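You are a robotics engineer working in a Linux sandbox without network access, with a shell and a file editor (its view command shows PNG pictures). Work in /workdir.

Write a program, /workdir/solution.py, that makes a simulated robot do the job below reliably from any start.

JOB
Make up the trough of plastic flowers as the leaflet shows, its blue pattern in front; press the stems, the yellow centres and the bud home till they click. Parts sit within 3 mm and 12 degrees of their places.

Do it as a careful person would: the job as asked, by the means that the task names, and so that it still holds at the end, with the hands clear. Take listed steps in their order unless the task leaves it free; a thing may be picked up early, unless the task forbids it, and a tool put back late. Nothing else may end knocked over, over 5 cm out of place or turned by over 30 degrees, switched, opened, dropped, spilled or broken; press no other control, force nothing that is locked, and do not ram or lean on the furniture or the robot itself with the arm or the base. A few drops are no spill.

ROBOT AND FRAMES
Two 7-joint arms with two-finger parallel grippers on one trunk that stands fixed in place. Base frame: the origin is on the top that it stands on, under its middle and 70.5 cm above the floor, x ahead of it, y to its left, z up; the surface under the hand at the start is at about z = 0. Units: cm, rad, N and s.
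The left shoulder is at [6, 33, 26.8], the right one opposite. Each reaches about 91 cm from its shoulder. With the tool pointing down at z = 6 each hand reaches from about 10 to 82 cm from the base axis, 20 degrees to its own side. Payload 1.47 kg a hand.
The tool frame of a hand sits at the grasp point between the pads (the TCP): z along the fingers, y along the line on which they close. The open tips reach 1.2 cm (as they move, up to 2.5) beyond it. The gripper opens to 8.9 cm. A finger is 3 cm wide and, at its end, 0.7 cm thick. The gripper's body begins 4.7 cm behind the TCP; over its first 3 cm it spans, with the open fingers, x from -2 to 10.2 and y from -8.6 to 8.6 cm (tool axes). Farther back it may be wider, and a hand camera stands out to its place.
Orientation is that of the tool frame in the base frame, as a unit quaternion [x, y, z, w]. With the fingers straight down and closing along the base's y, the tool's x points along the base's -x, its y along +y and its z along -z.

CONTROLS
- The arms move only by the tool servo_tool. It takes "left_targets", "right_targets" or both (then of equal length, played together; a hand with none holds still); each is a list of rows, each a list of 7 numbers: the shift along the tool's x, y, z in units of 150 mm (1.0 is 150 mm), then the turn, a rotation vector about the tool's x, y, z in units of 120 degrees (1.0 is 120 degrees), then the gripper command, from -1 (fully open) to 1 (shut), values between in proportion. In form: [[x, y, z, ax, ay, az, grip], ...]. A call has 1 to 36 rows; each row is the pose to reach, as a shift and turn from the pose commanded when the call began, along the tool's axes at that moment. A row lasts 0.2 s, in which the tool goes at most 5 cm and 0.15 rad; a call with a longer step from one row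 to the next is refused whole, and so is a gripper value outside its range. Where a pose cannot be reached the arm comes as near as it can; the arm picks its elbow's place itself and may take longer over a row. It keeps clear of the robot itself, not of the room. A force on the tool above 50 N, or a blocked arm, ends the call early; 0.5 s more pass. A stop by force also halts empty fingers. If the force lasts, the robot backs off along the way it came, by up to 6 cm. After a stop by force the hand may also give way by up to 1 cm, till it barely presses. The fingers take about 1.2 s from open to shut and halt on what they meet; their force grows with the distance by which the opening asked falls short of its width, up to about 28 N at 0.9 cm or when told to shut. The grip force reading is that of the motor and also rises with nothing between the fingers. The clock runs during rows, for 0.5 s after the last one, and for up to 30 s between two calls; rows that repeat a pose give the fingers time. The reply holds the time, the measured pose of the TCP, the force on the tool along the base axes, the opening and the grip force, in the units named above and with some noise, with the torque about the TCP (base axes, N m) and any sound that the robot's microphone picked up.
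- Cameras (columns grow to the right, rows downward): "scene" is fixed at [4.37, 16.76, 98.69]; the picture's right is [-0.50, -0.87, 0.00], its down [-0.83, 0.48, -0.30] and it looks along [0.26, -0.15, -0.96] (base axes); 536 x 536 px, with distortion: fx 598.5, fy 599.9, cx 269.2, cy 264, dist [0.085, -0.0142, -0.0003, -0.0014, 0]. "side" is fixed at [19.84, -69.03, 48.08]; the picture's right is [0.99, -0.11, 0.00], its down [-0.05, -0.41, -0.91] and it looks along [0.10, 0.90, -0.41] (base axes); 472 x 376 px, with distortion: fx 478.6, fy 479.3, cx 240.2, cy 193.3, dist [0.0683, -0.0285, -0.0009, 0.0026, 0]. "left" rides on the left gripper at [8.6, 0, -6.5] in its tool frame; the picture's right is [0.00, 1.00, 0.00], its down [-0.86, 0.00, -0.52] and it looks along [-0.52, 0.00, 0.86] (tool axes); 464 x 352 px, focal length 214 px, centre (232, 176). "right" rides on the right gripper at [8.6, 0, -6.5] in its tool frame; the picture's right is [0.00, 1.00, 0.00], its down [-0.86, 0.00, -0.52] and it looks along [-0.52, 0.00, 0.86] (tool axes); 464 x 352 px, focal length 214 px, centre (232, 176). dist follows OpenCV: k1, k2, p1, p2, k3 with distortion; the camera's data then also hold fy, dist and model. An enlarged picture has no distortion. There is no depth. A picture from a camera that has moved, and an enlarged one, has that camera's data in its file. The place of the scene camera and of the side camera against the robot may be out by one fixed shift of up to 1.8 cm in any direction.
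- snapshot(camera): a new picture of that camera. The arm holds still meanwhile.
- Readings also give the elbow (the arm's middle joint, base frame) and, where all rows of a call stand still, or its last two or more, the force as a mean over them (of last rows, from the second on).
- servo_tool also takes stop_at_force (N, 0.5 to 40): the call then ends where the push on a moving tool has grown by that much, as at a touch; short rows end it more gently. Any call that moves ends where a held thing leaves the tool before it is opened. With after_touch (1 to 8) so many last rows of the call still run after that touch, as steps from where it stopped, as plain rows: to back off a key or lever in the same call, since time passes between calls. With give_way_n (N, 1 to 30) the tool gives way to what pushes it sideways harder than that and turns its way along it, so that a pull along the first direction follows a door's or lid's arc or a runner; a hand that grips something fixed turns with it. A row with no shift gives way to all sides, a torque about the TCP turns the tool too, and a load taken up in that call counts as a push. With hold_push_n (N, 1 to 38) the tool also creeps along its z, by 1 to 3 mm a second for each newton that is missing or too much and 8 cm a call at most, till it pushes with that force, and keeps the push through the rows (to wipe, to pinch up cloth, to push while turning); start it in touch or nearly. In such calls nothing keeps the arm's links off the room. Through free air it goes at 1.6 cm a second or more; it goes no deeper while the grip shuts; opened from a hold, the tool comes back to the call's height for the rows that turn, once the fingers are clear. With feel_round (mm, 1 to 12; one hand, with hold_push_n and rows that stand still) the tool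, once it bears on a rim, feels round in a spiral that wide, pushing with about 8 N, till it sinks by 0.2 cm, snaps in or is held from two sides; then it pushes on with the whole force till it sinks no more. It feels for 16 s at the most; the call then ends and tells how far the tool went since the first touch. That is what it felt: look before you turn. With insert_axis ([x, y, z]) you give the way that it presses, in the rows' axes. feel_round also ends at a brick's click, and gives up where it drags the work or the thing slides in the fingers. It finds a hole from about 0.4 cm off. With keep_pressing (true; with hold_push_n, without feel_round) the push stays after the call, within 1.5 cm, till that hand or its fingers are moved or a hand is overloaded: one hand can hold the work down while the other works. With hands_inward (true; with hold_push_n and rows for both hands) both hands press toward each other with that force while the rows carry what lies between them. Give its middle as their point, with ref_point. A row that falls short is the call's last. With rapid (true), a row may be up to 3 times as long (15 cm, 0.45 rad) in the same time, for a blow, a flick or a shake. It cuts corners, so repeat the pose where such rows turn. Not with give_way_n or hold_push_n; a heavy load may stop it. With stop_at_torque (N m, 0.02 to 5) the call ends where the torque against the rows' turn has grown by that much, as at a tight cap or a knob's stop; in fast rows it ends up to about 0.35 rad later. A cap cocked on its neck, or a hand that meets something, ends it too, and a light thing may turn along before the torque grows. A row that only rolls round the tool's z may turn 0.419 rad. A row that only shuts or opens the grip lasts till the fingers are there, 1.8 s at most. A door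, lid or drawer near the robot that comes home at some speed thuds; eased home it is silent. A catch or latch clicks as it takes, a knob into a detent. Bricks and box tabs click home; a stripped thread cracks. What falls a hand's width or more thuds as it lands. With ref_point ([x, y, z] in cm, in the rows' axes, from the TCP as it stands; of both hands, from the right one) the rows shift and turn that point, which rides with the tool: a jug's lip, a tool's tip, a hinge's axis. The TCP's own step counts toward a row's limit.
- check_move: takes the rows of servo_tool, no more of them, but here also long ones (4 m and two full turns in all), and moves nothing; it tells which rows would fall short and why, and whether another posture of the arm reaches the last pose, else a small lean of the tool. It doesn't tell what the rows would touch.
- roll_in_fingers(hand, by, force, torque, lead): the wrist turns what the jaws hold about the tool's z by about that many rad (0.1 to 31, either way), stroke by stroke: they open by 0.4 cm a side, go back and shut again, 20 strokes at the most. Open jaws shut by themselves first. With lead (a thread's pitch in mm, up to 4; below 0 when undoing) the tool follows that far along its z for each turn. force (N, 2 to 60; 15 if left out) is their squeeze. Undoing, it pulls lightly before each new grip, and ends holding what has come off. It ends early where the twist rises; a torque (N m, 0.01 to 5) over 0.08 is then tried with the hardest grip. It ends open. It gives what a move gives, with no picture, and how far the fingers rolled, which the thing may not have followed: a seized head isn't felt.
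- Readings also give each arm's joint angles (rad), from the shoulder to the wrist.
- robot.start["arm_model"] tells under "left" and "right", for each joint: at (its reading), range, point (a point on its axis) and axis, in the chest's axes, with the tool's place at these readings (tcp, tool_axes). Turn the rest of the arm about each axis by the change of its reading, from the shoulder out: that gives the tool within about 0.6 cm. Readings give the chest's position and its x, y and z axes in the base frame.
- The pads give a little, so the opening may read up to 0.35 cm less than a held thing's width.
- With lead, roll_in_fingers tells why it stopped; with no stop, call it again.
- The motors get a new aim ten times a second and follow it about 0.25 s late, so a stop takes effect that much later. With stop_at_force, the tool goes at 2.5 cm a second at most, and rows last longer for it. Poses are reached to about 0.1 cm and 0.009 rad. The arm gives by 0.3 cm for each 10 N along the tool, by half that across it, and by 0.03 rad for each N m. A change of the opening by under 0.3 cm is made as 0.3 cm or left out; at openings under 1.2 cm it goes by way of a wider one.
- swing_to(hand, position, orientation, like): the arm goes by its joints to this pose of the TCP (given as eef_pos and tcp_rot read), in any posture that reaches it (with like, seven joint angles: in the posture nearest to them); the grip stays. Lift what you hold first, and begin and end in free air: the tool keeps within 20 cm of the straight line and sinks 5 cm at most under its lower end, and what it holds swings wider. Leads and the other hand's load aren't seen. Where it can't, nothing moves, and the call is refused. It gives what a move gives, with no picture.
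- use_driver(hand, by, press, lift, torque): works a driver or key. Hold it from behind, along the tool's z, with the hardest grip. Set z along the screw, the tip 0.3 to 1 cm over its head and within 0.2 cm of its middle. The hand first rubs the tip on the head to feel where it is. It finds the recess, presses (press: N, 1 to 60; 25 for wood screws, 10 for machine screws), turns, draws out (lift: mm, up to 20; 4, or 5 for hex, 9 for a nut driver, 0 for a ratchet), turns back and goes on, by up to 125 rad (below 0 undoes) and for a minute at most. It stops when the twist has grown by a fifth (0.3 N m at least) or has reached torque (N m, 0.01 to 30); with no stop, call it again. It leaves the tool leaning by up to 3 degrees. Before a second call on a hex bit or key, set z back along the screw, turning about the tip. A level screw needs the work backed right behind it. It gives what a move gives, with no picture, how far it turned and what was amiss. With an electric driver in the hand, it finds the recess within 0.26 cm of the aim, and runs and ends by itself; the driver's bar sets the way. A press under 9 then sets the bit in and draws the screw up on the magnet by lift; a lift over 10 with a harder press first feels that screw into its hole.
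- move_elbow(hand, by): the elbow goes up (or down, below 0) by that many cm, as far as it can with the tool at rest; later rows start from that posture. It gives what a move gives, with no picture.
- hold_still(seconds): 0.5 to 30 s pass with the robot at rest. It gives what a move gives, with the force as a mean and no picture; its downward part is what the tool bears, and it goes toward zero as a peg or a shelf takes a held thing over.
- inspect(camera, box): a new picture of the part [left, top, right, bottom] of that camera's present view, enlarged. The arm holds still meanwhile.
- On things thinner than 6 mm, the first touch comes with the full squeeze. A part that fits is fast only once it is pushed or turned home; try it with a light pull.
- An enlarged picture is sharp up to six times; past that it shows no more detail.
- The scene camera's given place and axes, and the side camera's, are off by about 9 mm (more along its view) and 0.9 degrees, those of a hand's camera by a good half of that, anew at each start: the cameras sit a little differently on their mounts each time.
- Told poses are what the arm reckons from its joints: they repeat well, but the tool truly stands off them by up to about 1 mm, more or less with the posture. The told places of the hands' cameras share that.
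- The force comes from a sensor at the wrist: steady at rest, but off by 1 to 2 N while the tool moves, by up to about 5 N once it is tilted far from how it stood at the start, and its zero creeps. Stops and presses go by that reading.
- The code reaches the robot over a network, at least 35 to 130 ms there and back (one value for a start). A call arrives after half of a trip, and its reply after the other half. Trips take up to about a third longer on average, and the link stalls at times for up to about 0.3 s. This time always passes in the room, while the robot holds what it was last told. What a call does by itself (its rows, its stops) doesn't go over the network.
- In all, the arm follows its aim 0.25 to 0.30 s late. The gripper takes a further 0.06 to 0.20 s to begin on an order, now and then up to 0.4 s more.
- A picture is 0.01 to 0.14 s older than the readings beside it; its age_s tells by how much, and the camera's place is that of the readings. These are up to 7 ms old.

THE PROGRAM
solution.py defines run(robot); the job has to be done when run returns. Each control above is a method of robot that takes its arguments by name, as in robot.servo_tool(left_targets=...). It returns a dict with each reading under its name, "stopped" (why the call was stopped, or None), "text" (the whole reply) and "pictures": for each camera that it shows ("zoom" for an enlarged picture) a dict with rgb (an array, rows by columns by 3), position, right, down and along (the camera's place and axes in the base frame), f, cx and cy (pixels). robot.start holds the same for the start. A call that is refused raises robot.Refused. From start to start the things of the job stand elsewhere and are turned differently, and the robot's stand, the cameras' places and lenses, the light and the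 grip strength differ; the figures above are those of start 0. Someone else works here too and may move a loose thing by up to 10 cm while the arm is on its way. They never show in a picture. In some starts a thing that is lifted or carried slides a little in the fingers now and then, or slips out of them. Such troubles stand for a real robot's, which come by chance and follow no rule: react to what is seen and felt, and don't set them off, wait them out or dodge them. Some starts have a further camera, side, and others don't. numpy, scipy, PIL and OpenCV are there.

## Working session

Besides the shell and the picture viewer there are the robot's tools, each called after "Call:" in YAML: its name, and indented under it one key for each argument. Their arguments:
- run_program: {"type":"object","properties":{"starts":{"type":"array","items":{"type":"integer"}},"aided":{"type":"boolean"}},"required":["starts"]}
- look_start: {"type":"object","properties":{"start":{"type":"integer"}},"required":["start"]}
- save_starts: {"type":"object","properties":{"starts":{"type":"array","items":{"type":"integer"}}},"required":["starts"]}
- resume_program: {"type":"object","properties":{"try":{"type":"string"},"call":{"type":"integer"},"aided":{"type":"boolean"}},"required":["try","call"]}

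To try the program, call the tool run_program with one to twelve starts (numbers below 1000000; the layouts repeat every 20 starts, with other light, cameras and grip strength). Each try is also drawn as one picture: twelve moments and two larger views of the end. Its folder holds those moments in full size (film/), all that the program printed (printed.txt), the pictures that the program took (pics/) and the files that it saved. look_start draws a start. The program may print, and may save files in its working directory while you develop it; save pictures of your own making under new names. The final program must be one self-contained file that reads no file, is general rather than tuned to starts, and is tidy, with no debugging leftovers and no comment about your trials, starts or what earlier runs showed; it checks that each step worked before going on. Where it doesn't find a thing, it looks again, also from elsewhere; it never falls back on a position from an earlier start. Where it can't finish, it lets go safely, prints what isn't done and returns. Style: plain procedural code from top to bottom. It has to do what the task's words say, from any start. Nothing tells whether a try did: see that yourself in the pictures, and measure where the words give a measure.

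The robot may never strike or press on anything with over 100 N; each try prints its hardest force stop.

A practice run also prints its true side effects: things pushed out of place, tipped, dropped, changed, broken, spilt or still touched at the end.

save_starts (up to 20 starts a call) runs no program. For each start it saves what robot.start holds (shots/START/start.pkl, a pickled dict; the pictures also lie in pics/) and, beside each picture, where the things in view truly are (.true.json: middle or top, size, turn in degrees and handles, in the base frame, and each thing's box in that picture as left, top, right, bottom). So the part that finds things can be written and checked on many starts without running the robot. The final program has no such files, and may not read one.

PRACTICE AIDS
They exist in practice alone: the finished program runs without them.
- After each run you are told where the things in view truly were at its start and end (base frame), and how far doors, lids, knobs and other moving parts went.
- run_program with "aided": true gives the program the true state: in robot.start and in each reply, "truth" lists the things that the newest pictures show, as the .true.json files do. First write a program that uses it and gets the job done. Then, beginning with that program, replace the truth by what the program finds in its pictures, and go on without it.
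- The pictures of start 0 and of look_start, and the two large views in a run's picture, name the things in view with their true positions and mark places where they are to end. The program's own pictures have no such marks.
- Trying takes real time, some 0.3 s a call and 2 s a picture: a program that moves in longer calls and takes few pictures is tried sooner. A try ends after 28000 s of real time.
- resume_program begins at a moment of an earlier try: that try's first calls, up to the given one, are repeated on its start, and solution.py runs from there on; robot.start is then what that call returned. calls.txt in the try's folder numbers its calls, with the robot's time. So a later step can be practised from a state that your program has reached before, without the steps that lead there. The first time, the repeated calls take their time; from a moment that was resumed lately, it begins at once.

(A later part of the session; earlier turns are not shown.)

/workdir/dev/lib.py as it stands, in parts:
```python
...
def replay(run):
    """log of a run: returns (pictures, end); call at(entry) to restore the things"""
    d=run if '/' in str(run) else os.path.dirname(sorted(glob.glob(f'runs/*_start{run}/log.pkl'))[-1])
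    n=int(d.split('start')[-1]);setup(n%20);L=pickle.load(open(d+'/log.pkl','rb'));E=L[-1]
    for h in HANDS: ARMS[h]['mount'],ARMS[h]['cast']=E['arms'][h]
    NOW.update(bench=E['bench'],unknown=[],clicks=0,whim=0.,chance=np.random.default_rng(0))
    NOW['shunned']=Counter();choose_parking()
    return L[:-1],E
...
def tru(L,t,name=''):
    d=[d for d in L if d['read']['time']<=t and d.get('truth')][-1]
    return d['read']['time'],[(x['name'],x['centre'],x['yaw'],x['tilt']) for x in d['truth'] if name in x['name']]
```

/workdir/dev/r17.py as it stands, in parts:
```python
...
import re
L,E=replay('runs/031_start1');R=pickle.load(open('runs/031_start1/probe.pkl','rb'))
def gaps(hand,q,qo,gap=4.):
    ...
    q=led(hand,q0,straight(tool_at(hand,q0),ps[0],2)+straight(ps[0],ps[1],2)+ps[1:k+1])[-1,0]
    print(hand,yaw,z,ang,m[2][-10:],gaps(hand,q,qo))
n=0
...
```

```bash
cd /workdir; export OMP_NUM_THREADS=1 OPENBLAS_NUM_THREADS=1; cat dev/lib.py; sed -e 's/031_start1/032_start0/g' dev/r17.py | head -18 > dev/r18.py; sed -i "s/print(hand,yaw,z,ang,m\[2\]\[-10:\],gaps(hand,q,qo))/print(yaw,ang,k,m[2][-10:],gaps(hand,q,qo))/" dev/r18.py; PYTHONPATH=dev python dev/r18.py | cut -c1-170
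```

```text
import sys,os,pickle,json,time
os.chdir('/workdir')
def load_src(*names):
    for n in names: exec(compile(open(f'src/{n}.py').read(),n,'exec'),globals())
import glob
load_src(*[os.path.basename(f)[:-3] for f in sorted(glob.glob('src/*.py'))])
np.set_printoptions(suppress=True,linewidth=200,precision=3)
CAL={'left':([-0.137,0.599,-0.192],[-0.289,0.195,-0.317]),'right':([-0.548,0.447,0.88],[-0.203,-0.086,-0.054])}
def setup(n=0):
    st=pickle.load(open(f'shots/{n}/start.pkl','rb'));NOW['read']=st;read_arms(st)
    for h in HANDS:
        ARMS[h]['cast']=colour_cast(st['pictures'][h]['rgb'])
        if n==0: ARMS[h]['mount']=frame(LENS[:3,:3].T@CAL[h][0],Rotation.from_rotvec(np.radians(CAL[h][1])).as_matrix())
    return st
def V(d):
    if 'rgb' not in d: d['rgb']=cv2.imdecode(d['jpg'],1)
    NOW['read']=d['read'];return as_view(d,d['hand'])
def draw(view,form,pose,colour=None,others=(),k=1.0,gam=0.8,text=''):
    im=(255*(np.clip(view['smooth'][:,:,::-1],0,255)/255)**gam).astype(np.uint8);im=cv2.resize(im,None,fx=k,fy=k,interpolation=cv2.INTER_CUBIC)
    pts=carry(pose,outline(view,form,pose,600)[0])
    if len(pts):
        fr=in_sight(view,pts,others)
        for u,f in zip(pixels(view,pts)[0],fr): cv2.circle(im,tuple(np.round(((u+.5)*k-.5)*8).astype(int).tolist()),4,(255,255,255) if f else (255,0,0),-1,cv2.LINE_AA,3)
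    cv2.putText(im,text,(3,14),0,0.5,(0,255,255),1)
    return im
def sheet(ims,cols,out='dev/v.png'):
    H=max(i.shape[0] for i in ims);W=max(i.shape[1] for i in ims)
    ims=[np.pad(i,((0,H-i.shape[0]),(0,W-i.shape[1]),(0,0))) for i in ims]
    while len(ims)%cols: ims.append(ims[0]*0)
    cv2.imwrite(out,np.vstack([np.hstack(ims[j:j+cols]) for j in range(0,len(ims),cols)]))
def ps(p): return f"{p[:3,3]} tilt {tilt(p):.1f} hd {heading(p):.1f}"
def truth(n):
    d={}
    for f in glob.glob(f'shots/{n}/pics/*.true.json'):
        for t in json.load(open(f))['things']: d[(t['name'],tuple(t['centre']))]=t
    return list(d.values())
def true_bench(n):
    t=[t for t in truth(n) if t['name']=='long green stem'][0]['centre'];return np.array([t[0]-13.5,t[1]+2.5])
def setup(n=0):
    st=pickle.load(open(f'shots/{n}/start.pkl','rb'));NOW['read']=st;read_arms(st);NOW['bench']=frame([*true_bench(n),0])
    for h in HANDS:
        ARMS[h]['cast']=colour_cast(st['pictures'][h]['rgb']);ARMS[h]['view']=as_view(st['pictures'][h],h)
        if n==0: ARMS[h]['mount']=frame(LENS[:3,:3].T@MIX[h][0],Rotation.from_rotvec(np.radians(MIX[h][1])).as_matrix())
    return st
MIX={'left':([-0.094,0.567,-0.048],[-0.402,0.253,-0.485]),'right':([-0.517,0.302,0.951],[-0.248,0.145,0.015])}
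def survey_log(n):
    setup(n%20);L=pickle.load(open(sorted(glob.glob(f'runs/01[789]_start{n}/log.pkl'))[-1],'rb'))
    for h in HANDS: ARMS[h]['mount'],ARMS[h]['cast']=L[-1][h]
    vs=[V(d) for d in L[:-1]];NOW['unknown']=[]
    return vs,[vs[k] for k in(1,4,6,8,12,15,17,19)]
DEBUG=1
def replay(run):
    """log of a run: returns (pictures, end); call at(entry) to restore the things"""
    d=run if '/' in str(run) else os.path.dirname(sorted(glob.glob(f'runs/*_start{run}/log.pkl'))[-1])
    n=int(d.split('start')[-1]);setup(n%20);L=pickle.load(open(d+'/log.pkl','rb'));E=L[-1]
    for h in HANDS: ARMS[h]['mount'],ARMS[h]['cast']=E['arms'][h]
    NOW.update(bench=E['bench'],unknown=[],clicks=0,whim=0.,chance=np.random.default_rng(0))
    NOW['shunned']=Counter();choose_parking()
    return L[:-1],E
def surroundings0(hand):
    import copy
    return surroundings(hand,[])
def at(L,e,count):
    THINGS[:]=[dict(t) for t in e['things']]
    for h in HANDS:
        ARMS[h]['load']=None
        if e['load'][h]: ARMS[h]['load']=next(t for t in THINGS if t['kind']==e['load'][h]['kind'] and np.allclose(t['pose'],e['load'][h]['pose']))
    return [V(d) for d in L[e['n']-count:e['n']]]
def note(*a): pass
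def calls(E,t0,t1): return [c for c in E['calls'] if t0<=c[2]['time']<=t1]
def things_at(E,t):
    e=([v for v in E['views'] if v['time']<=t] or E['views'][:1])[-1]
    THINGS[:]=[dict(x) for x in e['things']]
    for h in HANDS: ARMS[h]['load']=None
def tru(L,t,name=''):
    d=[d for d in L if d['read']['time']<=t and d.get('truth')][-1]
    return d['read']['time'],[(x['name'],x['centre'],x['yaw'],x['tilt']) for x in d['truth'] if name in x['name']]Traceback (most recent call last):
  File "/workdir/dev/r18.py", line 1, in <module>
    from lib import *
  File "/workdir/dev/lib.py", line 6, in <module>
    load_src(*[os.path.basename(f)[:-3] for f in sorted(glob.glob('src/*.py'))])
    ~~~~~~~~^^^^^^^^^^^^^^^^^^^^^^^^^^^^^^^^^^^^^^^^^^^^^^^^^^^^^^^^^^^^^^^^^^^^
  File "/workdir/dev/lib.py", line 4, in load_src
    for n in names: exec(compile(open(f'src/{n}.py').read(),n,'exec'),globals())
                    ~~~~^^^^^^^^^^^^^^^^^^^^^^^^^^^^^^^^^^^^^^^^^^^^^^^^^^^^^^^^
  File "00_head", line 12, in <module>
    ARMS[h]['cast']=colour_cast(st['pictures'][h]['rgb'])
    ^^
ModuleNotFoundError: No module named 'cv2'
```

View /workdir/runs/032_start0/film.png

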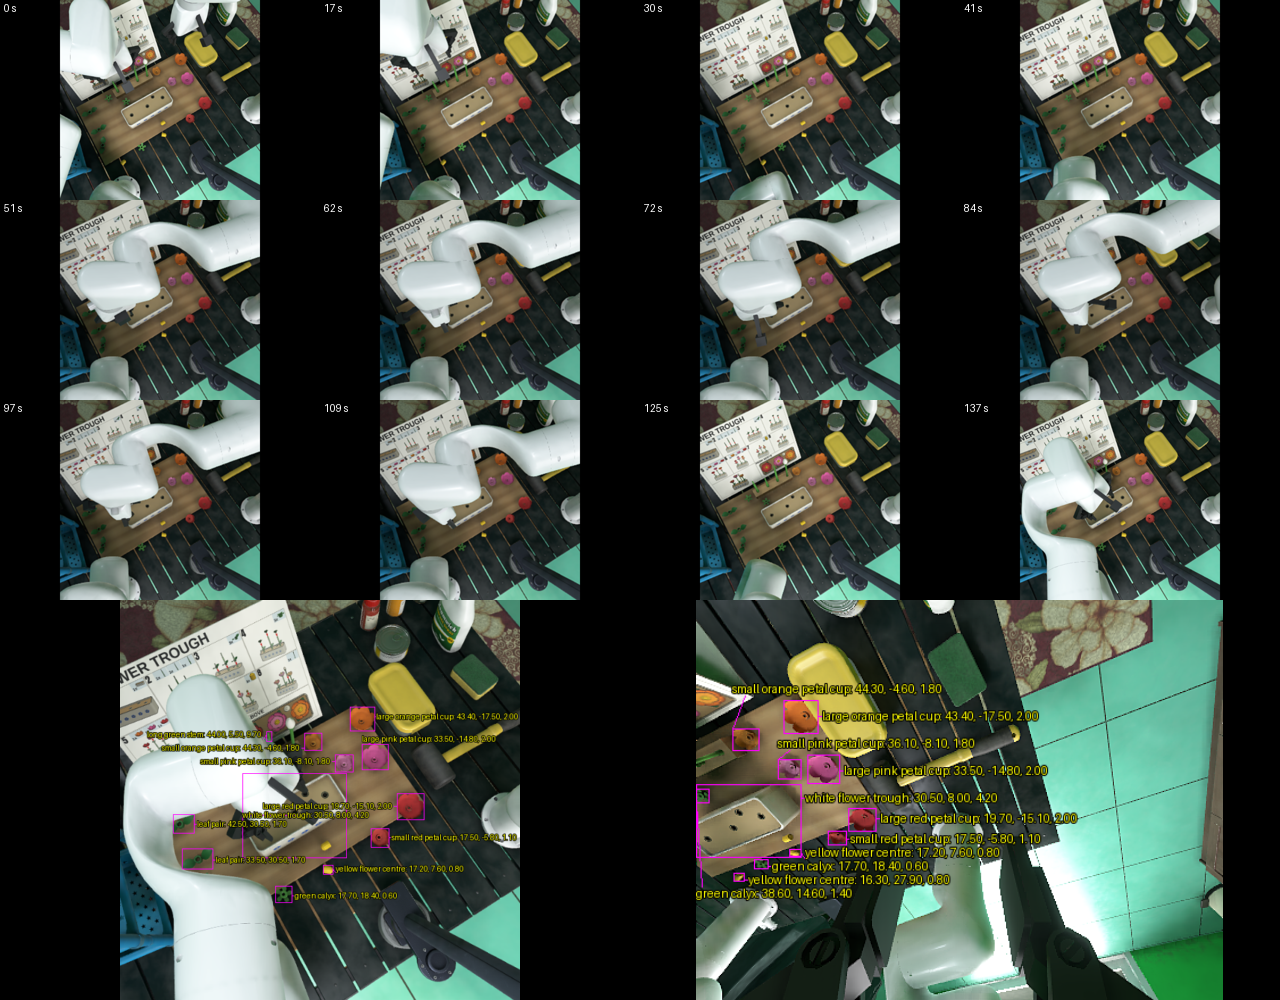

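```bash
cd /workdir; export OMP_NUM_THREADS=1 OPENBLAS_NUM_THREADS=1; python dev/r18.py | cut -c1-170
```

```text
(no output)
```

```bash
cd /workdir; export OMP_NUM_THREADS=1 OPENBLAS_NUM_THREADS=1; sed -e 's/031_start1/032_start0/g' dev/r17.py | head -19 > dev/r18.py; sed -i "s/print(hand,yaw,z,ang,m\[2\]\[-10:\],gaps(hand,q,qo))/print(yaw,ang,k,m[2][-10:],gaps(hand,q,qo))/" dev/r18.py; tail -3 dev/r18.py; python dev/r18.py | cut -c1-170
```

```text
    q0,qo=(ql,qr) if hand=='left' else (qr,ql)
    q=led(hand,q0,straight(tool_at(hand,q0),ps[0],2)+straight(ps[0],ps[1],2)+ps[1:k+1])[-1,0]
    print(yaw,ang,k,m[2][-10:],gaps(hand,q,qo))
0 (-10, 0) 3  other arm  col 4.0 L7[-4.  0. -9.] at [-10.  -1.  -7.] other -1.1 L5[  0.  -0. -25.] at [ -4.   0. -25.]
0 (-10, 8) 13  other arm  col 1.6 L7[-4. -0. -9.] at [-8. -1. -7.] other -1.6 L5[  0.   0. -25.] at [ -4.   0. -24.]
0 (-35, 8) 12  other arm  col 2.8 L7[-4. -0. -9.] at [-7. -3. -7.] other -1.6 L5[ -0.   0. -25.] at [ -3.  -3. -24.]
0 (-10, 18) 20  other arm  col 0.7 L7[-4.  0. -9.] at [-6. -1. -7.] other -0.4 L5[ -1.   4. -25.] at [ -5.   2. -24.]
0 (-35, 28) 20 bot's body  col 0.2 L7[-1. -2.  2.] at [-2. -3.  2.] other 3.6 L5[  0.   0. -25.] at [ -6.  -5. -22.]
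40 (-10, 0) 3  other arm  other -1.1 L5[  0.   0. -25.] at [ -3.  -3. -25.]
40 (-10, 8) 11  other arm  col 2.3 L7[-0. -5. -4.] at [-3. -7. -4.] other -0.8 L5[  0.  -0. -25.] at [ -4.  -3. -24.]
40 (-35, 8) 11  other arm  col 0.9 L7[-0. -6. -5.] at [-1. -8. -4.] other -1.2 L5[ -0.   0. -25.] at [ -1.  -4. -24.]
40 (-10, 18) 19 bot's body  col -0.0 L7[-1. -5. -4.] at [-2. -5. -3.] other 0.1 L5[ -3.   2. -25.] at [ -6.  -2. -23.]
40 (-35, 28) 18 bot's body  col 0.2 L7[-1. -5. -4.] at [-1. -6. -3.] other 4.3 L5[ -0.   0. -21.] at [ -2.  -9. -20.]
80 (-10, 0) 5  other arm  col 2.4 L7[-0. -6. -5.] at [-0. -9. -5.] other -1.8 L5[  0.   0. -25.] at [ -1.  -3. -25.]
80 (-10, 8) 10 bot's body  col 1.0 L7[-0. -6. -5.] at [-0. -8. -4.] other -0.4 L5[ -0.  -0. -25.] at [ -1.  -5. -24.]
80 (-35, 8) 12  other arm  col 0.9 L7[ 0. -6. -5.] at [ 2. -7. -4.] other -1.6 L5[  0.  -0. -25.] at [  2.  -3. -24.]
80 (-10, 18) 13 bot's body  col 0.9 L7[-0. -6. -5.] at [-0. -8. -4.] other 2.2 L4[ -8.  -2. -25.] at [ -5.  -8. -23.]
80 (-35, 28) 19 bot's body  col 0.0 L7[ 1. -5. -4.] at [ 1. -6. -3.] other 3.9 L5[  0.   0. -21.] at [  4.  -7. -20.]
120 (-10, 0) 0  other arm  other -0.3 L5[ -0.   0. -25.] at [  2.  -4. -24.]
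120 (-10, 8) 13  other arm  col 1.6 L7[ 0. -5. -4.] at [ 3. -7. -4.] other -1.6 L5[  0.  -0. -25.] at [  2.  -3. -24.]
120 (-35, 8) 9 bot's body  col -0.5 L7[ 9. -0. -7.] at [10. -1. -6.] other -0.4 L5[  0.  -0. -25.] at [  5.  -1. -24.]
120 (-10, 18) 18 bot's body  col 0.4 L7[ 1. -5. -4.] at [ 2. -6. -3.] other 0.6 L5[  0.  -0. -25.] at [  3.  -5. -23.]
120 (-35, 28) 18 bot's body  col -0.1 L7[ 9.  0. -7.] at [ 9. -1. -5.] other 4.3 L5[ -0.   0. -21.] at [  8.  -3. -20.]
160 (-10, 0) 0  other arm  col -0.0 L7[ 9. -0. -7.] at [11. -1. -7.] other -0.3 L5[ -0.  -0. -25.] at [  5.  -2. -24.]
160 (-10, 8) 0  other arm  col 1.2 L7[ 9. -0. -7.] at [12. -1. -6.] other 3.1 L5[  0.  -0. -25.] at [  8.  -3. -23.]
160 (-35, 8) 0  other arm  col 1.5 L7[ 9.  0. -7.] at [12.  2. -6.] other 2.8 L5[  0.   0. -25.] at [  7.   3. -23.]
160 (-10, 18) 0  other arm  col 3.0 L7[ 9.  0. -7.] at [13. -1. -4.]
160 (-35, 28) 17 bot's body  col -0.7 L7[ 9.  0. -7.] at [10.  1. -6.]
200 (-10, 0) 5  other arm  col 0.4 L7[ 9. -0. -7.] at [10.  2. -7.] other -1.8 L5[  0.   0. -25.] at [  3.   1. -25.]
200 (-10, 8) 12  other arm  col -0.9 L7[ 9.  0. -7.] at [ 9.  1. -6.] other -1.2 L5[  0.   0. -25.] at [  4.   1. -24.]
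200 (-35, 8) 12  other arm  col 1.6 L7[ 0.  6. -5.] at [ 2.  7. -4.] other -1.6 L5[  0.  -0. -25.] at [  2.   3. -24.]
200 (-10, 18) 17 bot's body  col -0.9 L7[ 9.  0. -7.] at [ 9.  1. -6.] other 1.0 L5[  0.   0. -25.] at [  6.   2. -23.]
200 (-35, 28) 18 bot's body  col 0.6 L7[1. 2. 2.] at [2. 3. 3.] other 4.3 L5[  0.   0. -21.] at [  4.   8. -20.]
240 (-10, 0) 4  other arm  col 3.2 L7[ 0.  6. -5.] at [ 2.  9. -5.] other -1.4 L5[  0.   0. -25.] at [  2.   3. -25.]
240 (-10, 8) 11 bot's body  col 1.1 L7[ 0.  6. -5.] at [ 1.  8. -4.] other -0.8 L5[  0.  -0. -25.] at [  2.   4. -24.]
240 (-35, 8) 11  other arm  col 0.7 L7[-0.  6. -5.] at [-0.  7. -4.] other -1.2 L5[  0.  -0. -25.] at [ -1.   4. -24.]
240 (-10, 18) 14 bot's body  col 0.9 L7[ 0.  6. -5.] at [ 1.  7. -4.] other 2.1 L5[  0.  -0. -25.] at [  4.   6. -23.]
240 (-35, 28) 18 bot's body  col 0.0 L7[-0.  6. -5.] at [-0.  7. -4.] other 4.3 L5[  0.  -0. -21.] at [ -2.   9. -20.]
280 (-10, 0) 3  other arm  col 3.6 L7[-0.  6. -5.] at [-2. 10. -5.] other -1.1 L5[  0.   0. -25.] at [ -1.   4. -25.]
280 (-10, 8) 10  other arm  col 1.5 L7[-0.  6. -5.] at [-2.  8. -4.] other -0.6 L5[  4.   1. -25.] at [  1.   5. -24.]
280 (-35, 8) 12  other arm  col 2.3 L7[-1.  5. -4.] at [-4.  7. -4.] other -1.6 L5[  0.  -0. -25.] at [ -3.   2. -24.]
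280 (-10, 18) 14 bot's body  col 0.9 L7[-0.  6. -5.] at [-1.  7. -4.] other 0.9 L4[  6.   5. -25.] at [  2.   9. -23.]
280 (-35, 28) 20 bot's body  col -0.0 L7[-1.  2.  2.] at [-1.  2.  2.] other 3.6 L5[  0.  -0. -25.] at [ -6.   5. -22.]
320 (-10, 0) 4  other arm  col 4.3 L7[-4.  0. -9.] at [-9.  4. -7.] other -1.4 L5[ -0.   0. -25.] at [ -3.   3. -25.]
320 (-10, 8) 12  other arm  col 2.6 L7[-4.  0. -9.] at [-7.  3. -7.] other -1.2 L5[ -0.   0. -25.] at [ -3.   3. -24.]
320 (-35, 8) 12  other arm  col 1.9 L7[-4.  0. -9.] at [-8.  0. -7.] other -1.6 L5[ -0.   0. -25.] at [ -4.  -0. -24.]
320 (-10, 18) 19  other arm  col 0.8 L7[-1.  2.  2.] at [-2.  3.  3.] other -0.5 L4[  2.   8. -25.] at [ -3.   7. -24.]
320 (-35, 28) 25 bot's body  col -0.8 L7[-1.  2.  2.] at [-1.  2.  2.] other 1.6 L5[ -0.  -0. -25.] at [ -7.  -0. -23.]
```

```bash
cd /workdir; export OMP_NUM_THREADS=1 OPENBLAS_NUM_THREADS=1; cat dev/tr.py dev/ov.py dev/why2.py; for s in 61 62 67 69; do echo == $s; grep -n -E "TROUBLE|found|gone|left the tool|thud" runs/030_start$s/notes.txt | cut -c1-230 | head -14; done
```

```text
import sys,glob,re
# tr.py run [before] : troubles with context
for d in sorted(glob.glob(f'/workdir/runs/{sys.argv[1]}_start*')):
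    L=open(d+'/notes.txt').read().split('\n');n=int(sys.argv[2]) if len(sys.argv)>2 else 0
    print('==',d[-3:],L[-2][:60]);last=None
    for k,l in enumerate(L):
        if re.search('TROUBLE|REFUSED|TEXT|CHECK|thud|Error|crack',l):
            t=l.split(' ',1)[-1][:40]
            if t!=last:
                for m in L[max(k-n,0):k]: print('      ',m[:150])
                print(l[:200])
            last=t
import sys,glob,cv2,numpy as np,re
# ov.py folder t0 t1 [cols] [scale] [regex]
d=sys.argv[1];d=d if '/' in d else sorted(glob.glob(f'/workdir/runs/*_start{d}'))[-1]
t0,t1=float(sys.argv[2]),float(sys.argv[3]);cols=int(sys.argv[4]) if len(sys.argv)>4 else 3;sc=float(sys.argv[5]) if len(sys.argv)>5 else 1;rx=sys.argv[6] if len(sys.argv)>6 else ''
ims=[cv2.resize(cv2.imread(f),None,fx=sc,fy=sc,interpolation=cv2.INTER_AREA if sc<1 else cv2.INTER_CUBIC) for f in sorted(glob.glob(d+'/n_*.jpg')) if t0<=float(f.split('/n_')[1][:6])<=t1 and re.search(rx,f.split('/')[-1])]
H=max(i.shape[0] for i in ims);W=max(i.shape[1] for i in ims)
ims=[np.pad(i,((0,H-i.shape[0]),(0,W-i.shape[1]),(0,0))) for i in ims]
while len(ims)%cols: ims.append(ims[0]*0)
cv2.imwrite('/workdir/dev/v.png',np.vstack([np.hstack(ims[j:j+cols]) for j in range(0,len(ims),cols)]))
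exec(open('/workdir/dev/why.py').read())
def blame(hand,q,ar):
    P=arm_points(hand,q)[0];out=[]
    for k,(inward,half) in enumerate(ar['zones']):
        g=np.linalg.norm(np.maximum(abs(carry(inward,P))-half,0),axis=1)-ARM_BALLS[:,3];out.append((g.min(),f'z{k}/L{ARM_LINK[g.argmin()]}'))
    R=ar['robot'];g=cdist(P,R[:,:3])-R[:,3]-ARM_BALLS[:,3,None];g[ARM_LINK<4,ar['others']:]=99;i,j=np.unravel_index(g.argmin(),g.shape);out.append((g.min(),('col' if j>=ar['others'] else 'other')+f'/L{ARM_LINK[i]}'))
    g=ar['sketch'].query(P)[0]-ARM_BALLS[:,3];out.append((g.min(),f'things/L{ARM_LINK[g.argmin()]}'))
    r=arm_room(hand,q,ar)[0];m=min(out)
    return m[1] if m[0]<r+0.05 else 'self'
def explain(t,roughs=(False,True)):
    print('--',t['kind'],t['colour'],middle_of(t),'T',round(tilt(t['pose'])),'axis',t['pose'][:3,2],'bench',NOW['bench'][:2,3])
    A={h:surroundings(h,all_but(t),parked=True) for h in HANDS};around=dict(A['left'],robot=A['left']['robot'][A['left']['others']:])
    for rough in roughs:
        S={}
        for h in holds(t['kind'],rough):
            for c,P in taking_stances(h,t['pose'],around): S.setdefault(roughly('x',P),(h,P))
        print(' rough',rough,len(S),'stances')
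        for hand in HANDS:
            C=Counter();best=[]
            for h,P in S.values():
                Q=postures(hand,P,120)
                if not len(Q): C['no ik']+=1;continue
                Q=Q[agility(hand,Q)>STIFF]
                if not len(Q): C['stiff']+=1;continue
                r=arm_room(hand,Q,A[hand])
                if r.max()<.5: b=blame(hand,Q[r.argmax()],A[hand]);C[b]+=1;best.append((round(r.max(),1),b,lean(P),yaw(P)));continue
                cs=best_postures(hand,[shifted(P,5*UP),P],A[hand])[1]
                if not len(cs): C['no glide']+=1;continue
                w=way_out(P,hand_balls(round(h['width']+LET_GO,1)),load_balls(h,h['grasp']),A[hand],True)
                if not w: C['no way out']+=1;continue
                if not len(best_postures(hand,[*w[::-1],P],A[hand])[0]): C['no glide out']+=1;continue
                C['OK']+=1;best.append((9,round(cs[0]),lean(P),yaw(P)))
            print('  ',hand,dict(C),[tuple(float(x) if not isinstance(x,str) else x for x in b) for b in sorted(best,key=lambda b:-b[0])[:5]])
def from_log(n,t,kind,run='030'):
    L,E=replay(f'runs/{run}_start{n}');THINGS[:]=[dict(x) for x in E['things']] if t is None else [];NOW['read']=dict(NOW['read'])
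    if t is not None: things_at(E,t)
    for hand in HANDS: NOW['read'][hand+'_joint angles']=ARMS[hand]['park']
    return [x for x in loose_parts() if x['kind']==kind]
== 61
9:249 TROUBLE the yellow centre is not in the fingers
11:316 found [('centre', 'yellow', array([30.46,  3.05,  2.03]), 30)] []
194:2174 TEXT stopped in row 10 (left hand): the held thing left the tool; the commanded pose is now the measured one ['stopped in row 10 (left hand): the held thing left the tool; the commanded pose is now the measured one']
195:2174 ['heard: thud']
196:2174 TROUBLE the yellow centre is not in the fingers
198:2274 found [('centre', 'yellow', array([49.1 , 27.7 ,  1.25]), 26)] []
199:2274 TROUBLE no yellow centre is in sight and within reach
201:2369 found [] []
202:2369 TROUBLE no yellow centre is in sight and within reach
204:2466 found [] []
205:2466 TROUBLE no yellow centre is in sight and within reach
207:2569 found [] []
208:2569 TROUBLE no yellow centre is in sight and within reach
210:2665 found [] []
== 62
26:490 TROUBLE the yellow centre is not in the fingers
27:495 ['heard: thud']
29:552 found [('centre', 'yellow', array([15.92, 15.17,  0.99]), 78)] []
== 67
90:1048 TEXT stopped in row 12 (left hand): the held thing left the tool; the commanded pose is now the measured one ['stopped in row 12 (left hand): the held thing left the tool; the commanded pose is now the measured one']
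96:1114 TROUBLE the green calyx is not in the fingers
97:1127 ['heard: thud']
99:1182 found [('calyx', 'green', array([28.79,  6.66,  7.55]), 0)] []
223:2329 TROUBLE the part does not go on
238:2411 TROUBLE the part does not go on
240:2507 found [] []
== 69
5:163 TEXT stopped in row 6 (left hand): the held thing left the tool; the commanded pose is now the measured one ['stopped in row 6 (left hand): the held thing left the tool; the commanded pose is now the measured one']
6:163 ['heard: thud']
7:163 TROUBLE the green calyx is not in the fingers
9:256 found [('calyx', 'green', array([35.7 , -7.3 ,  2.22]), 53)] []
76:1010 TROUBLE the green leaf is not in the fingers
78:1109 found [('leaf', 'green', array([29.85, 25.06,  1.67]), 0)] []
110:1446 TROUBLE no green calyx is in sight and within reach
111:1446 TROUBLE no green calyx is in sight and within reach
113:1530 found [] []
114:1530 TROUBLE no green calyx is in sight and within reach
115:1593 TROUBLE the left hand cannot get over the bench
117:1646 found [] []
118:1646 TROUBLE no green calyx is in sight and within reach
120:1747 found [] []
```

```bash
cd /workdir; export OMP_NUM_THREADS=1 OPENBLAS_NUM_THREADS=1; sed -n 4,14p runs/030_start61/notes.txt | cut -c1-200; echo; sed -n 20,31p runs/030_start62/notes.txt | cut -c1-200; echo; sed -n 84,102p runs/030_start67/notes.txt | cut -c1-200;  echo; sed -n 72,79p runs/030_start69/notes.txt | cut -c1-200; python dev/ov.py 67 1040 1065 3 0.8
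```

```text
165 grasp-centre s0.91 [1.05 1.   2.38] d [-0.08  0.01  0.22] r [ 4. -0.  6.] gap 2.0
180 down [35.97  0.08  1.55] lean 0 yaw 336 [ 0.5 -0.5  0.6]
189 examine-centre s1.00 [36.57  0.89  1.57] d [ 0.1  -0.05  0.02] r [13. 26.  6.] T90
232 examine-centre s1.00 [36.41  0.93  1.59] d [-0.15  0.04  0.02] r [ 1. -1. -0.] T89
244 GRIP centre yellow right c26 lean 1 yaw 65 w1.61 gap 0.0 F22.3 [ 0.1 -0.2  0.1] off [-0.07 -0.03  0.04] stage
249 TROUBLE the yellow centre is not in the fingers
316 trough [30.49 17.96  0.8 ] -90.00000000000001 37.963043212890625 [30.58 17.93  0.8 ]
316 found [('centre', 'yellow', array([30.46,  3.05,  2.03]), 30)] []
372 examine-centre s1.00 [17.99 16.    0.98] d [ 0.01 -0.02  0.  ] r [0. 0. 1.] T131
379 GRIP centre yellow right c41 lean 41 yaw 347 w1.61 gap 1.57 F27.6 [-0.6 -0.3 -0.1] off [0.02 0.04 0.06] stage
382 grasp-centre s1.00 [0.13 0.01 2.12] d [-0.03  0.01  0.03] r [-1. -0.  1.] gap 1.57

447 grasp-centre s1.00 [ 1.38 -0.    2.05] d [-0.   -0.01  0.04] r [-0.  0. -0.] gap 1.55
454 down [21.31 16.02  1.59] lean 0 yaw 180 [ 0.  -0.1  0.1]
464 examine-centre s1.00 [22.35 16.03  1.59] d [0.04 0.02 0.  ] r [-0.  1.  0.] T91
477 examine-centre s1.00 [22.35 16.05  1.59] d [ 0.    0.02 -0.  ] r [ 0. -0. -0.] T91
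486 GRIP centre yellow right c33 lean 1 yaw 180 w1.61 gap 1.55 F28.0 [0. 0. 0.] off [ 0.06 -0.03  0.01] stage
489 grasp-centre s1.00 [ 1.4  -0.    2.11] d [-0.   -0.    0.04] r [-0.  0.  0.] gap 1.55
490 TROUBLE the yellow centre is not in the fingers
495 ['heard: thud']
552 trough [30.31 18.03  0.8 ] -90.00000000000001 39.29756164550781 [30.34 18.03  0.8 ]
552 found [('centre', 'yellow', array([15.92, 15.17,  0.99]), 78)] []
610 examine-centre s1.00 [16.12 15.11  0.83] d [ 0.19 -0.06 -0.16] r [-6. -8.  2.] T89
620 GRIP centre yellow right c35 lean 1 yaw 147 w1.61 gap 1.55 F28.3 [ 0.  -0.2  0. ] off [ 0.02  0.05 -0.08] stage

1002 SEAT leaf 1 [-0.11  0.01 -0.19] T1 spin 0 False
1019 examine-calyx s1.03 [44.49 28.03  1.37] d [-0.16  0.08 -0.  ] r [-0.  0.  1.] T0
1025 GRIP calyx green left c5 lean -15 yaw 289 w3.35 gap 2.91 F27.1 [ 0.6 -0.6 -0.5] off [ 0.06 -0.05  0.02] seat
1027 grasp-calyx s1.00 [ 0.19 -0.01  2.85] d [-0.01  0.12 -0.02] r [-0. -0.  1.] gap 2.91
1038 pin-short s0.96 [30.49 20.46 16.35] d [ 0.02 -0.05  0.12] r [-0.  0. -0.] 
1039 grasp-calyx s1.00 [ 0.2  -0.01  2.85] d [ 0. -0. -0.] r [-0.  0. -0.] gap 2.88
1048 TEXT stopped in row 12 (left hand): the held thing left the tool; the commanded pose is now the measured one ['stopped in row 12 (left hand): the held thing left the tool; the commanded pose is n
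1048 thread (0, 0) left 0.29 entry 3.65 lean -15 yaw 288 off [ 0.03 -0.09] [ 0.6 -0.6 -0.8]
1058 examine-calyx s0.99 [30.48 20.47 13.28] d [-0.01  0.01 -0.  ] r [ 2.  1. -2.] T2
1058 SEAT calyx 0 [-0.03 -0.01 -0.  ] T2 spin -2 False
1106 examine-calyx s1.02 [37.75 29.71  1.35] d [-0.22  0.02 -0.02] r [ 0. -0.  1.] T0
1112 GRIP calyx green right c5 lean 0 yaw 13 w3.35 gap 2.88 F2.1 [ 0.  -0.2  0.1] off [ 0.   -0.07  0.  ] seat
1114 TROUBLE the green calyx is not in the fingers
1127 ['heard: thud']
1182 trough [30.54 13.02  0.8 ] -90.00000000000001 25.707670211791992 [30.47 12.98  0.77]
1182 found [('calyx', 'green', array([28.79,  6.66,  7.55]), 0)] []
1212 examine-calyx s0.91 [28.85  6.61  7.56] d [ 0.06 -0.05  0.01] r [-0.  0.  1.] T0
1223 GRIP calyx green left c10 lean -30 yaw 164 w3.32 gap 3.08 F17.7 [ 0.1 -1.4 -1.4] off [-0.08 -0.02  0.02] seat
1231 grasp-calyx s0.62 [1.15 0.01 2.71] d [-0.04 -0.12 -0.08] r [-3.  0. -5.] gap 3.08

949 examine-leaf s0.97 [30.55  0.43  9.22] d [ 0.03 -0.04 -0.16] r [-0.  0.  2.] T0
949 SEAT leaf 2 [ 0.04 -0.03 -0.16] T0 spin 2 False
999 examine-leaf s1.03 [33.5  30.54  1.65] d [-0.01  0.02 -0.03] r [ 0. -0.  1.] T0
1008 GRIP leaf green left c14 lean 30 yaw 90 w1.58 gap 0.76 F0.1 [-0.5  1.4  0.5] off [ 0.04 -0.   -0.05] seat
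1010 TROUBLE the green leaf is not in the fingers
1109 trough [30.53  7.99  0.8 ] -90.00000000000001 30.59418487548828 [30.43  8.1   0.73]
1109 found [('leaf', 'green', array([29.85, 25.06,  1.67]), 0)] []
1165 examine-leaf s1.03 [29.82 24.99  1.64] d [-0.02 -0.07 -0.03] r [0. 0. 1.] T1
```

View /workdir/dev/v.png

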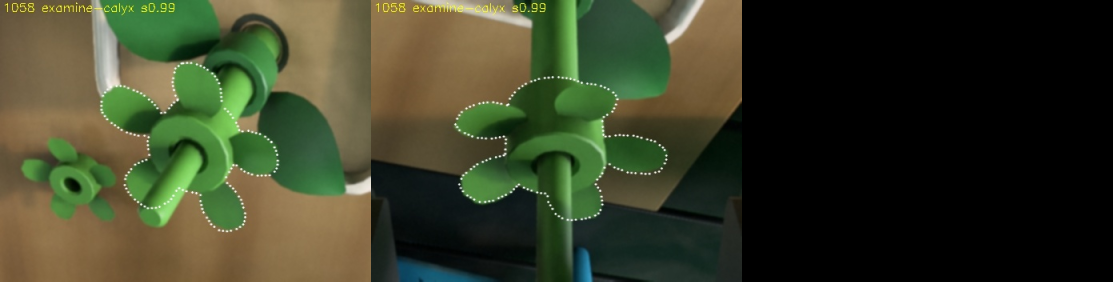

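```bash
cd /workdir; cat > dev/r19.py <<'EOF'
import glob,re,collections
D=collections.defaultdict(list)
for f in sorted(glob.glob('/workdir/runs/030_start*/notes.txt')):
    for l in open(f):
        m=re.search(r'GRIP (\w+) .* w([\d.]+) gap ([\d.]+) F([\d.]+)',l)
        if m: D[m[1]].append((round(float(m[2]),1),round(float(m[2])-float(m[3]),2),round(float(m[4]))))
for k,v in D.items():
    if k in('calyx','leaf','large','small'): print(k,sorted(v,key=lambda x:x[2]))
EOF
python dev/r19.py | sed 's/, / /g'
```

```text
leaf [(1.6 0.82 0) (2.3 0.33 4) (2.3 0.34 4) (2.3 0.33 4) (2.3 0.32 5) (2.3 0.37 5) (2.3 0.33 5) (2.3 0.33 5) (2.3 0.34 5) (2.0 0.29 6) (2.3 0.4 6) (2.0 0.26 7) (2.0 0.32 7) (2.0 0.3 7) (1.6 0.26 7) (2.0 0.29 7) (2.0 0.24 7) (2.0 0.21 7) (2.0 0.35 8) (2.0 0.35 8) (1.6 0.25 8) (1.6 0.27 8) (1.6 0.22 8) (2.0 0.34 8) (2.0 0.28 8) (2.3 0.32 8) (1.6 0.25 8) (1.6 0.21 8) (2.0 0.32 8) (1.6 0.26 8) (1.6 0.22 8) (1.6 0.22 8) (2.0 0.33 8) (2.0 0.31 9) (1.6 0.31 9) (1.6 0.27 9) (1.6 0.26 9) (1.6 0.3 9) (1.6 0.25 11) (1.6 0.31 11)]
calyx [(3.4 0.47 2) (3.4 0.47 2) (3.4 0.44 3) (3.4 0.43 3) (3.4 0.47 4) (3.4 0.46 15) (3.4 0.46 16) (3.4 0.47 16) (3.4 0.32 17) (3.4 0.32 18) (3.4 0.28 18) (3.4 0.28 18) (3.4 0.31 18) (3.3 0.25 18) (3.4 0.28 18) (3.1 0.26 18) (3.4 0.42 18) (3.4 0.31 18) (3.4 0.36 18) (3.4 0.31 18) (3.4 0.31 18) (3.3 0.24 18) (3.3 0.27 18) (3.3 0.28 18) (3.3 0.28 18) (3.4 0.36 18) (3.4 0.31 18) (3.3 0.24 18) (3.4 0.32 18) (3.4 0.32 18) (3.4 0.32 18) (3.4 0.31 18) (3.3 0.28 18) (3.4 0.27 18) (3.4 0.43 27) (3.4 0.43 27) (3.4 0.42 27) (3.4 0.44 27)]
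large [(6.0 0.36 7) (5.7 0.21 9) (5.7 0.15 9) (5.7 0.14 9) (6.0 0.19 10) (5.7 0.12 10) (5.7 0.12 10) (5.7 0.21 10) (5.7 0.12 10) (5.7 0.12 10) (5.7 0.11 10) (5.7 0.11 10) (5.7 0.11 10) (5.7 0.12 10) (5.7 0.12 10) (5.7 0.11 10) (5.7 0.14 10) (5.7 0.16 11) (5.7 0.21 12) (5.7 0.2 12) (5.7 0.17 12) (5.7 0.25 12) (5.7 0.19 12) (5.7 0.19 12) (5.7 0.16 12) (5.7 0.16 12) (5.7 -0.04 14) (5.7 0.2 14) (5.7 0.21 14) (5.7 0.16 14) (5.7 0.02 15) (5.7 -0.02 16) (5.7 0.01 18) (5.7 0.04 18)]
small [(4.0 0.01 12) (4.0 0.09 12) (4.0 0.05 12) (4.0 0.03 12) (4.0 0.04 12) (4.0 0.01 13) (4.0 0.03 13) (4.0 0.09 13) (4.0 0.07 13) (4.0 0.05 13) (4.0 0.01 13) (4.0 0.03 13) (4.0 0.01 13) (4.0 0.02 13) (4.0 0.04 13) (4.0 0.04 13) (3.9 -0.03 14) (4.0 0.04 14) (4.0 0.06 15) (4.0 0.06 15) (4.0 0.06 15) (4.0 0.09 15) (4.0 0.06 15) (4.0 0.06 15) (4.0 0.07 15) (4.0 0.09 16) (4.0 0.08 16) (4.0 0.06 16) (4.0 0.07 17) (4.0 0.07 17) (4.0 0.07 17) (4.0 0.11 17) (4.0 0.05 17) (4.0 0.09 18) (4.0 0.09 18) (4.0 0.05 18)]
```

```bash
cd /workdir; export OMP_NUM_THREADS=1 OPENBLAS_NUM_THREADS=1; grep -n -E "leaf|thread|TEXT|thud" runs/030_start67/notes.txt | sed -n 1,34p | cut -c1-150; tail -5 runs/030_start67/printed.txt
```

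```text
33:576 thread (0, 0) left 0.08 entry 2.50 lean -1 yaw 286 off [-0.04  0.03] [ 0.2 -1.4  3. ]
43:647 thread (0, 0) left 0.13 entry 2.50 lean 0 yaw 300 off [-0.03  0.05] [0.6 0.  0.5]
54:729 thread (0, 0) left 0.13 entry 2.50 lean 0 yaw 91 off [0.06 0.08] [-0.3 -1.   4.9]
58:769 examine-leaf s0.98 [24.46 35.47  1.63] d [-0.22  0.04 -0.04] r [ 1. -0. -1.] T0
59:777 GRIP leaf green right c11 lean 15 yaw 90 w2.29 gap 1.96 F5.0 [ 0.2 -0.1  0.3] off [-0.12  0.03  0.05] seat
60:781 grasp-leaf s1.00 [0.23 0.01 3.36] d [-0.03  0.    0.11] r [-0. -0.  0.] gap 1.96
62:798 grasp-leaf s1.00 [0.23 0.01 3.33] d [ 0.01  0.   -0.03] r [-0.  0.  0.] gap 1.96
63:807 thread (0, 0) left 3.61 entry 7.74 lean 15 yaw 330 off [-0.12 -0.  ] [-0.9  1.7 -0.4]
64:814 thread (1, 0) left 2.72 entry 7.74 lean 15 yaw 330 off [-0.05  0.02] [-0.8 -0.2  0.6]
65:819 thread (-1, 0) left 2.53 entry 7.74 lean 15 yaw 330 off [-0.08  0.05] [-2.2  0.3  0.7]
66:831 examine-leaf s0.98 [30.5  20.51  9.26] d [ 0.03  0.   -0.1 ] r [-0. -0. -1.] T0
67:831 SEAT leaf 0 [ 0.03  0.02 -0.1 ] T0 spin -1 False
68:848 examine-leaf s1.04 [42.47 35.54  1.65] d [-0.16 -0.02 -0.02] r [0. 0. 0.] T1
69:855 GRIP leaf green right c13 lean -15 yaw 270 w2.29 gap 1.96 F4.5 [ 0.1 -0.1  0.2] off [-0.01  0.02  0.07] seat
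70:858 grasp-leaf s1.00 [-0.27 -0.05  3.27] d [ 0.   -0.03 -0.01] r [0. 0. 1.] gap 1.96
72:878 grasp-leaf s1.00 [-0.27 -0.05  3.28] d [-0.    0.    0.01] r [-0. -0.  0.] gap 1.96
73:891 thread (0, 0) left -0.09 entry 7.99 lean -15 yaw 331 off [-0.05  0.02] [ 0.7 -0.2  0. ]
74:905 examine-leaf s0.96 [30.37  5.49  9.31] d [-0.11 -0.01 -0.11] r [-0.  0. -0.] T0
75:905 SEAT leaf 2 [-0.09 -0.07 -0.11] T0 spin -0 False
76:939 examine-leaf s1.01 [33.48 35.53  1.64] d [-0.22  0.09 -0.03] r [ 0. -0. -0.] T0
77:946 GRIP leaf green left c19 lean 30 yaw 90 w1.58 gap 1.32 F7.3 [ 0.  -0.8 -0.4] off [ 0.05 -0.02  0.  ] seat
78:950 grasp-leaf s1.00 [-1.25  0.01  2.92] d [-0.01 -0.    0.02] r [ 0. -0. -0.] gap 1.32
80:970 grasp-leaf s0.99 [-1.23 -0.01  2.89] d [ 0.02 -0.01 -0.04] r [-0.  0.  0.] gap 1.32
81:984 thread (0, 0) left 1.02 entry 13.19 lean 30 yaw 330 off [-0.03 -0.01] [-0.2 -1.4  0.4]
82:988 thread (1, 0) left 1.02 entry 13.19 lean 30 yaw 330 off [0.03 0.03] [ 0.3 -0.7 -0.1]
83:1002 examine-leaf s0.97 [30.43 13.06  9.3 ] d [-0.08  0.07 -0.19] r [-0.  1.  0.] T1
84:1002 SEAT leaf 1 [-0.11  0.01 -0.19] T1 spin 0 False
90:1048 TEXT stopped in row 12 (left hand): the held thing left the tool; the commanded pose is now the measured one ['stopped in row 12 (left hand): 
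91:1048 thread (0, 0) left 0.29 entry 3.65 lean -15 yaw 288 off [ 0.03 -0.09] [ 0.6 -0.6 -0.8]
97:1127 ['heard: thud']
106:1257 thread (0, 0) left 0.09 entry 3.65 lean -39 yaw 329 off [ 0.02 -0.  ] [-1.2 -0.3  0.3]
120:1520 thread (0, 0) left 0.06 entry 3.65 lean -15 yaw 35 off [-0.05 -0.02] [0.  0.  0.3]
128:1591 thread (0, 0) left 0.01 entry 2.49 lean 0 yaw 90 off [0.06 0.05] [ 0.5 -0.1  1.7]
136:1660 thread (0, 0) left 0.01 entry 2.49 lean 0 yaw 329 off [-0.    0.02] [ 0.3 -0.5  2.5]
green calyx: the green calyx is not in the fingers
green bud: the part does not go on
green bud: the part does not go on
```

```bash
cd /workdir; export OMP_NUM_THREADS=1 OPENBLAS_NUM_THREADS=1; python dev/tr.py 030 | cut -c1-130 | grep -v "in sight and within" | head -90; tail -12 runs/030_start67/notes.txt | cut -c1-160
```

```text
== t60 2153 END swings 50
143 TROUBLE the yellow centre is not where it was
1174 TEXT stopped in row 12 (right hand): the held thing left the tool; the commanded pose is now the measured one ['stopped in ro
== t61 2963 END swings 101
249 TROUBLE the yellow centre is not in the fingers
2174 TEXT stopped in row 10 (left hand): the held thing left the tool; the commanded pose is now the measured one ['stopped in row
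2174 ['heard: thud']
2174 TROUBLE the yellow centre is not in the fingers
2887 TROUBLE the part does not go on
== t62 2237 END swings 104
490 TROUBLE the yellow centre is not in the fingers
495 ['heard: thud']
1271 TEXT stopped in row 10 (left hand): the arm was blocked (forearm on something outside); the commanded pose is now the measure
== t63 2750 END swings 69
798 TROUBLE the green leaf is not where it was
2044 TROUBLE the green bud is not where it was
2210 TROUBLE the part does not go on
== t64 3270 END swings 137
141 TEXT None ["left hand out of reach, approached as far as the arm can: row 5 (row 5: the arm would meet the robot's body; short
143 TROUBLE there is no free way for the left arm
174 TEXT None ["left hand out of reach, approached as far as the arm can: row 1 (row 1: the arm would meet the robot's body; short
176 TROUBLE there is no free way for the left arm
329 TEXT None ["left hand out of reach, approached as far as the arm can: row 14 (row 14: the arm would meet the robot's body; sho
330 TROUBLE there is no free way for the left arm
595 TEXT None ["left hand out of reach, approached as far as the arm can: row 1 (row 1: the arm would meet the robot's body; short
597 TROUBLE there is no free way for the left arm
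654 TEXT stopped in row 4 (left hand): the arm was blocked (forearm on something outside); the commanded pose is now the measured 
654 TROUBLE the fingers met something on their way to the centre
655 TEXT None ['the left forearm leant on something, up to 8 N']
799 TEXT stopped in row 5 (left hand): the arm was blocked (forearm on something outside); the commanded pose is now the measured 
799 TROUBLE the fingers met something on their way to the centre
1479 TROUBLE the yellow centre is not in the fingers
2705 TROUBLE the top of the stem was not found
== t65 2534 END swings 74
1227 TROUBLE the fingers met something on their way to the calyx
== t66 2380 END swings 77
1141 TROUBLE the green calyx is not where it was
1656 TROUBLE the orange small is not in its place
1667 ['heard: thud, thud']
1753 TROUBLE the orange small is not where it was
== t67 2595 END swings 109
1048 TEXT stopped in row 12 (left hand): the held thing left the tool; the commanded pose is now the measured one ['stopped in row
1114 TROUBLE the green calyx is not in the fingers
1127 ['heard: thud']
1309 CHECK right hand would fall short: row 2 (row 2: the arm would meet the robot's body; short by 2.4 cm and 0.0 rad; no clear p
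1379 CHECK left hand would fall short: row 2 (row 2: the arm would meet the robot's body; short by 2.2 cm and 0.0 rad; no clear po
2329 TROUBLE the part does not go on
== t68 2240 END swings 43
2049 TROUBLE the green bud is not where it was
== t69 3611 END swings 96
163 TEXT stopped in row 6 (left hand): the held thing left the tool; the commanded pose is now the measured one ['stopped in row 6
163 ['heard: thud']
163 TROUBLE the green calyx is not in the fingers
1010 TROUBLE the green leaf is not in the fingers
1593 TROUBLE the left hand cannot get over the bench
1820 TROUBLE the left hand cannot get over the bench
2356 TEXT stopped in row 10 (right hand): the held thing left the tool; the commanded pose is now the measured one ['stopped in ro
2356 ['heard: thud']
2356 TROUBLE the yellow centre is not in the fingers
2829 TROUBLE the part does not go on
3145 TEXT None ['the left upper arm leant on something, up to 15 N']
3188 TROUBLE the green bud is not in the fingers as it should be
3581 TROUBLE the part does not go on
3591 ['heard: thud, thud']
== t70 3471 END swings 87
1151 TEXT None ["left hand out of reach, approached as far as the arm can: row 2 (row 2: the arm would meet the robot's body; shor
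2494 TROUBLE the part does not go on
3448 TROUBLE the green bud is not in the fingers as it should be
3466 ['heard: thud']
== t71 2080 END swings 50
2011 TROUBLE the part does not go on
2410 thread (-2, 0) left 2.19 entry 2.50 lean 5 yaw 293 off [ 0.01 -0.03] [ 0.5 -0.5  0.1]
2411 TROUBLE the part does not go on
2507 trough [30.54 13.02  0.8 ] -90.00000000000001 21.81109046936035 [30.54 13.02  0.9 ]
2507 found [] []
2539 holes-trough s0.85 [30.51 12.81  4.22] d [-0.03 -0.2  -0.08] r [ 0.  0. -0.] 
2540 grasp-bud s0.74 [-3.59  1.99 17.56] d [-2.18  0.71 -0.47] r [-3. -7.  2.] gap 1.93
2540 grasp-bud s0.44 [ 4.12  1.49 16.83] d [ 5.53  0.21 -1.19] r [ 2. 21. 27.] gap 1.93
2556 thread (0, 0) left -0.07 entry 2.50 lean 13 yaw 115 off [ 0.02 -0.02] [ 0.2 -0.7  1. ]
2573 touch 0.12 [ 0.5 -0.2  0.1]
2575 ['heard: snap']
2575 push 3 True [ 0.   0.2 11.6] [-0.01 -0.01 -0.14]
2595 END swings 109
```

```bash
cd /workdir; export OMP_NUM_THREADS=1 OPENBLAS_NUM_THREADS=1; cat > dev/r20.py <<'EOF'
from lib import *
L,E=replay('runs/030_start67')
for t in (770,800,831,905,1002,1182,2540): print(t,[(x[1],round(x[2]),round(x[3])) for x in tru(L,t,'leaf')[1]])
EOF
python dev/r20.py; python dev/ov.py 67 825 1003 3 0.8 examine-leaf
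```

```text
770 [([24.5, 35.5, 1.7], -90, 0), ([33.5, 35.5, 1.7], -90, 0), ([42.5, 35.5, 1.7], -90, 0)]
800 [([30.5, 20.4, 19.6], 150, 1), ([33.5, 35.5, 1.7], -90, 0), ([42.5, 35.5, 1.7], -90, 0)]
831 [([30.6, 20.5, 9.4], 149, 0), ([33.5, 35.5, 1.7], -90, 0), ([42.5, 35.5, 1.7], -90, 0)]
905 [([30.6, 20.5, 9.4], 149, 0), ([33.5, 35.5, 1.7], -90, 0), ([30.5, 5.4, 9.4], -30, 0)]
1002 [([30.6, 20.5, 9.4], 149, 0), ([30.5, 13.0, 9.4], 150, 0), ([30.5, 5.4, 9.4], -30, 0)]
1182 [([30.6, 20.5, 9.4], 149, 0), ([30.5, 13.0, 9.4], 150, 0), ([30.5, 5.4, 9.4], -18, 0)]
2540 [([30.6, 20.5, 9.4], 149, 0), ([30.5, 13.0, 9.4], 151, 0), ([39.7, 3.1, 1.8], -136, 76)]
```

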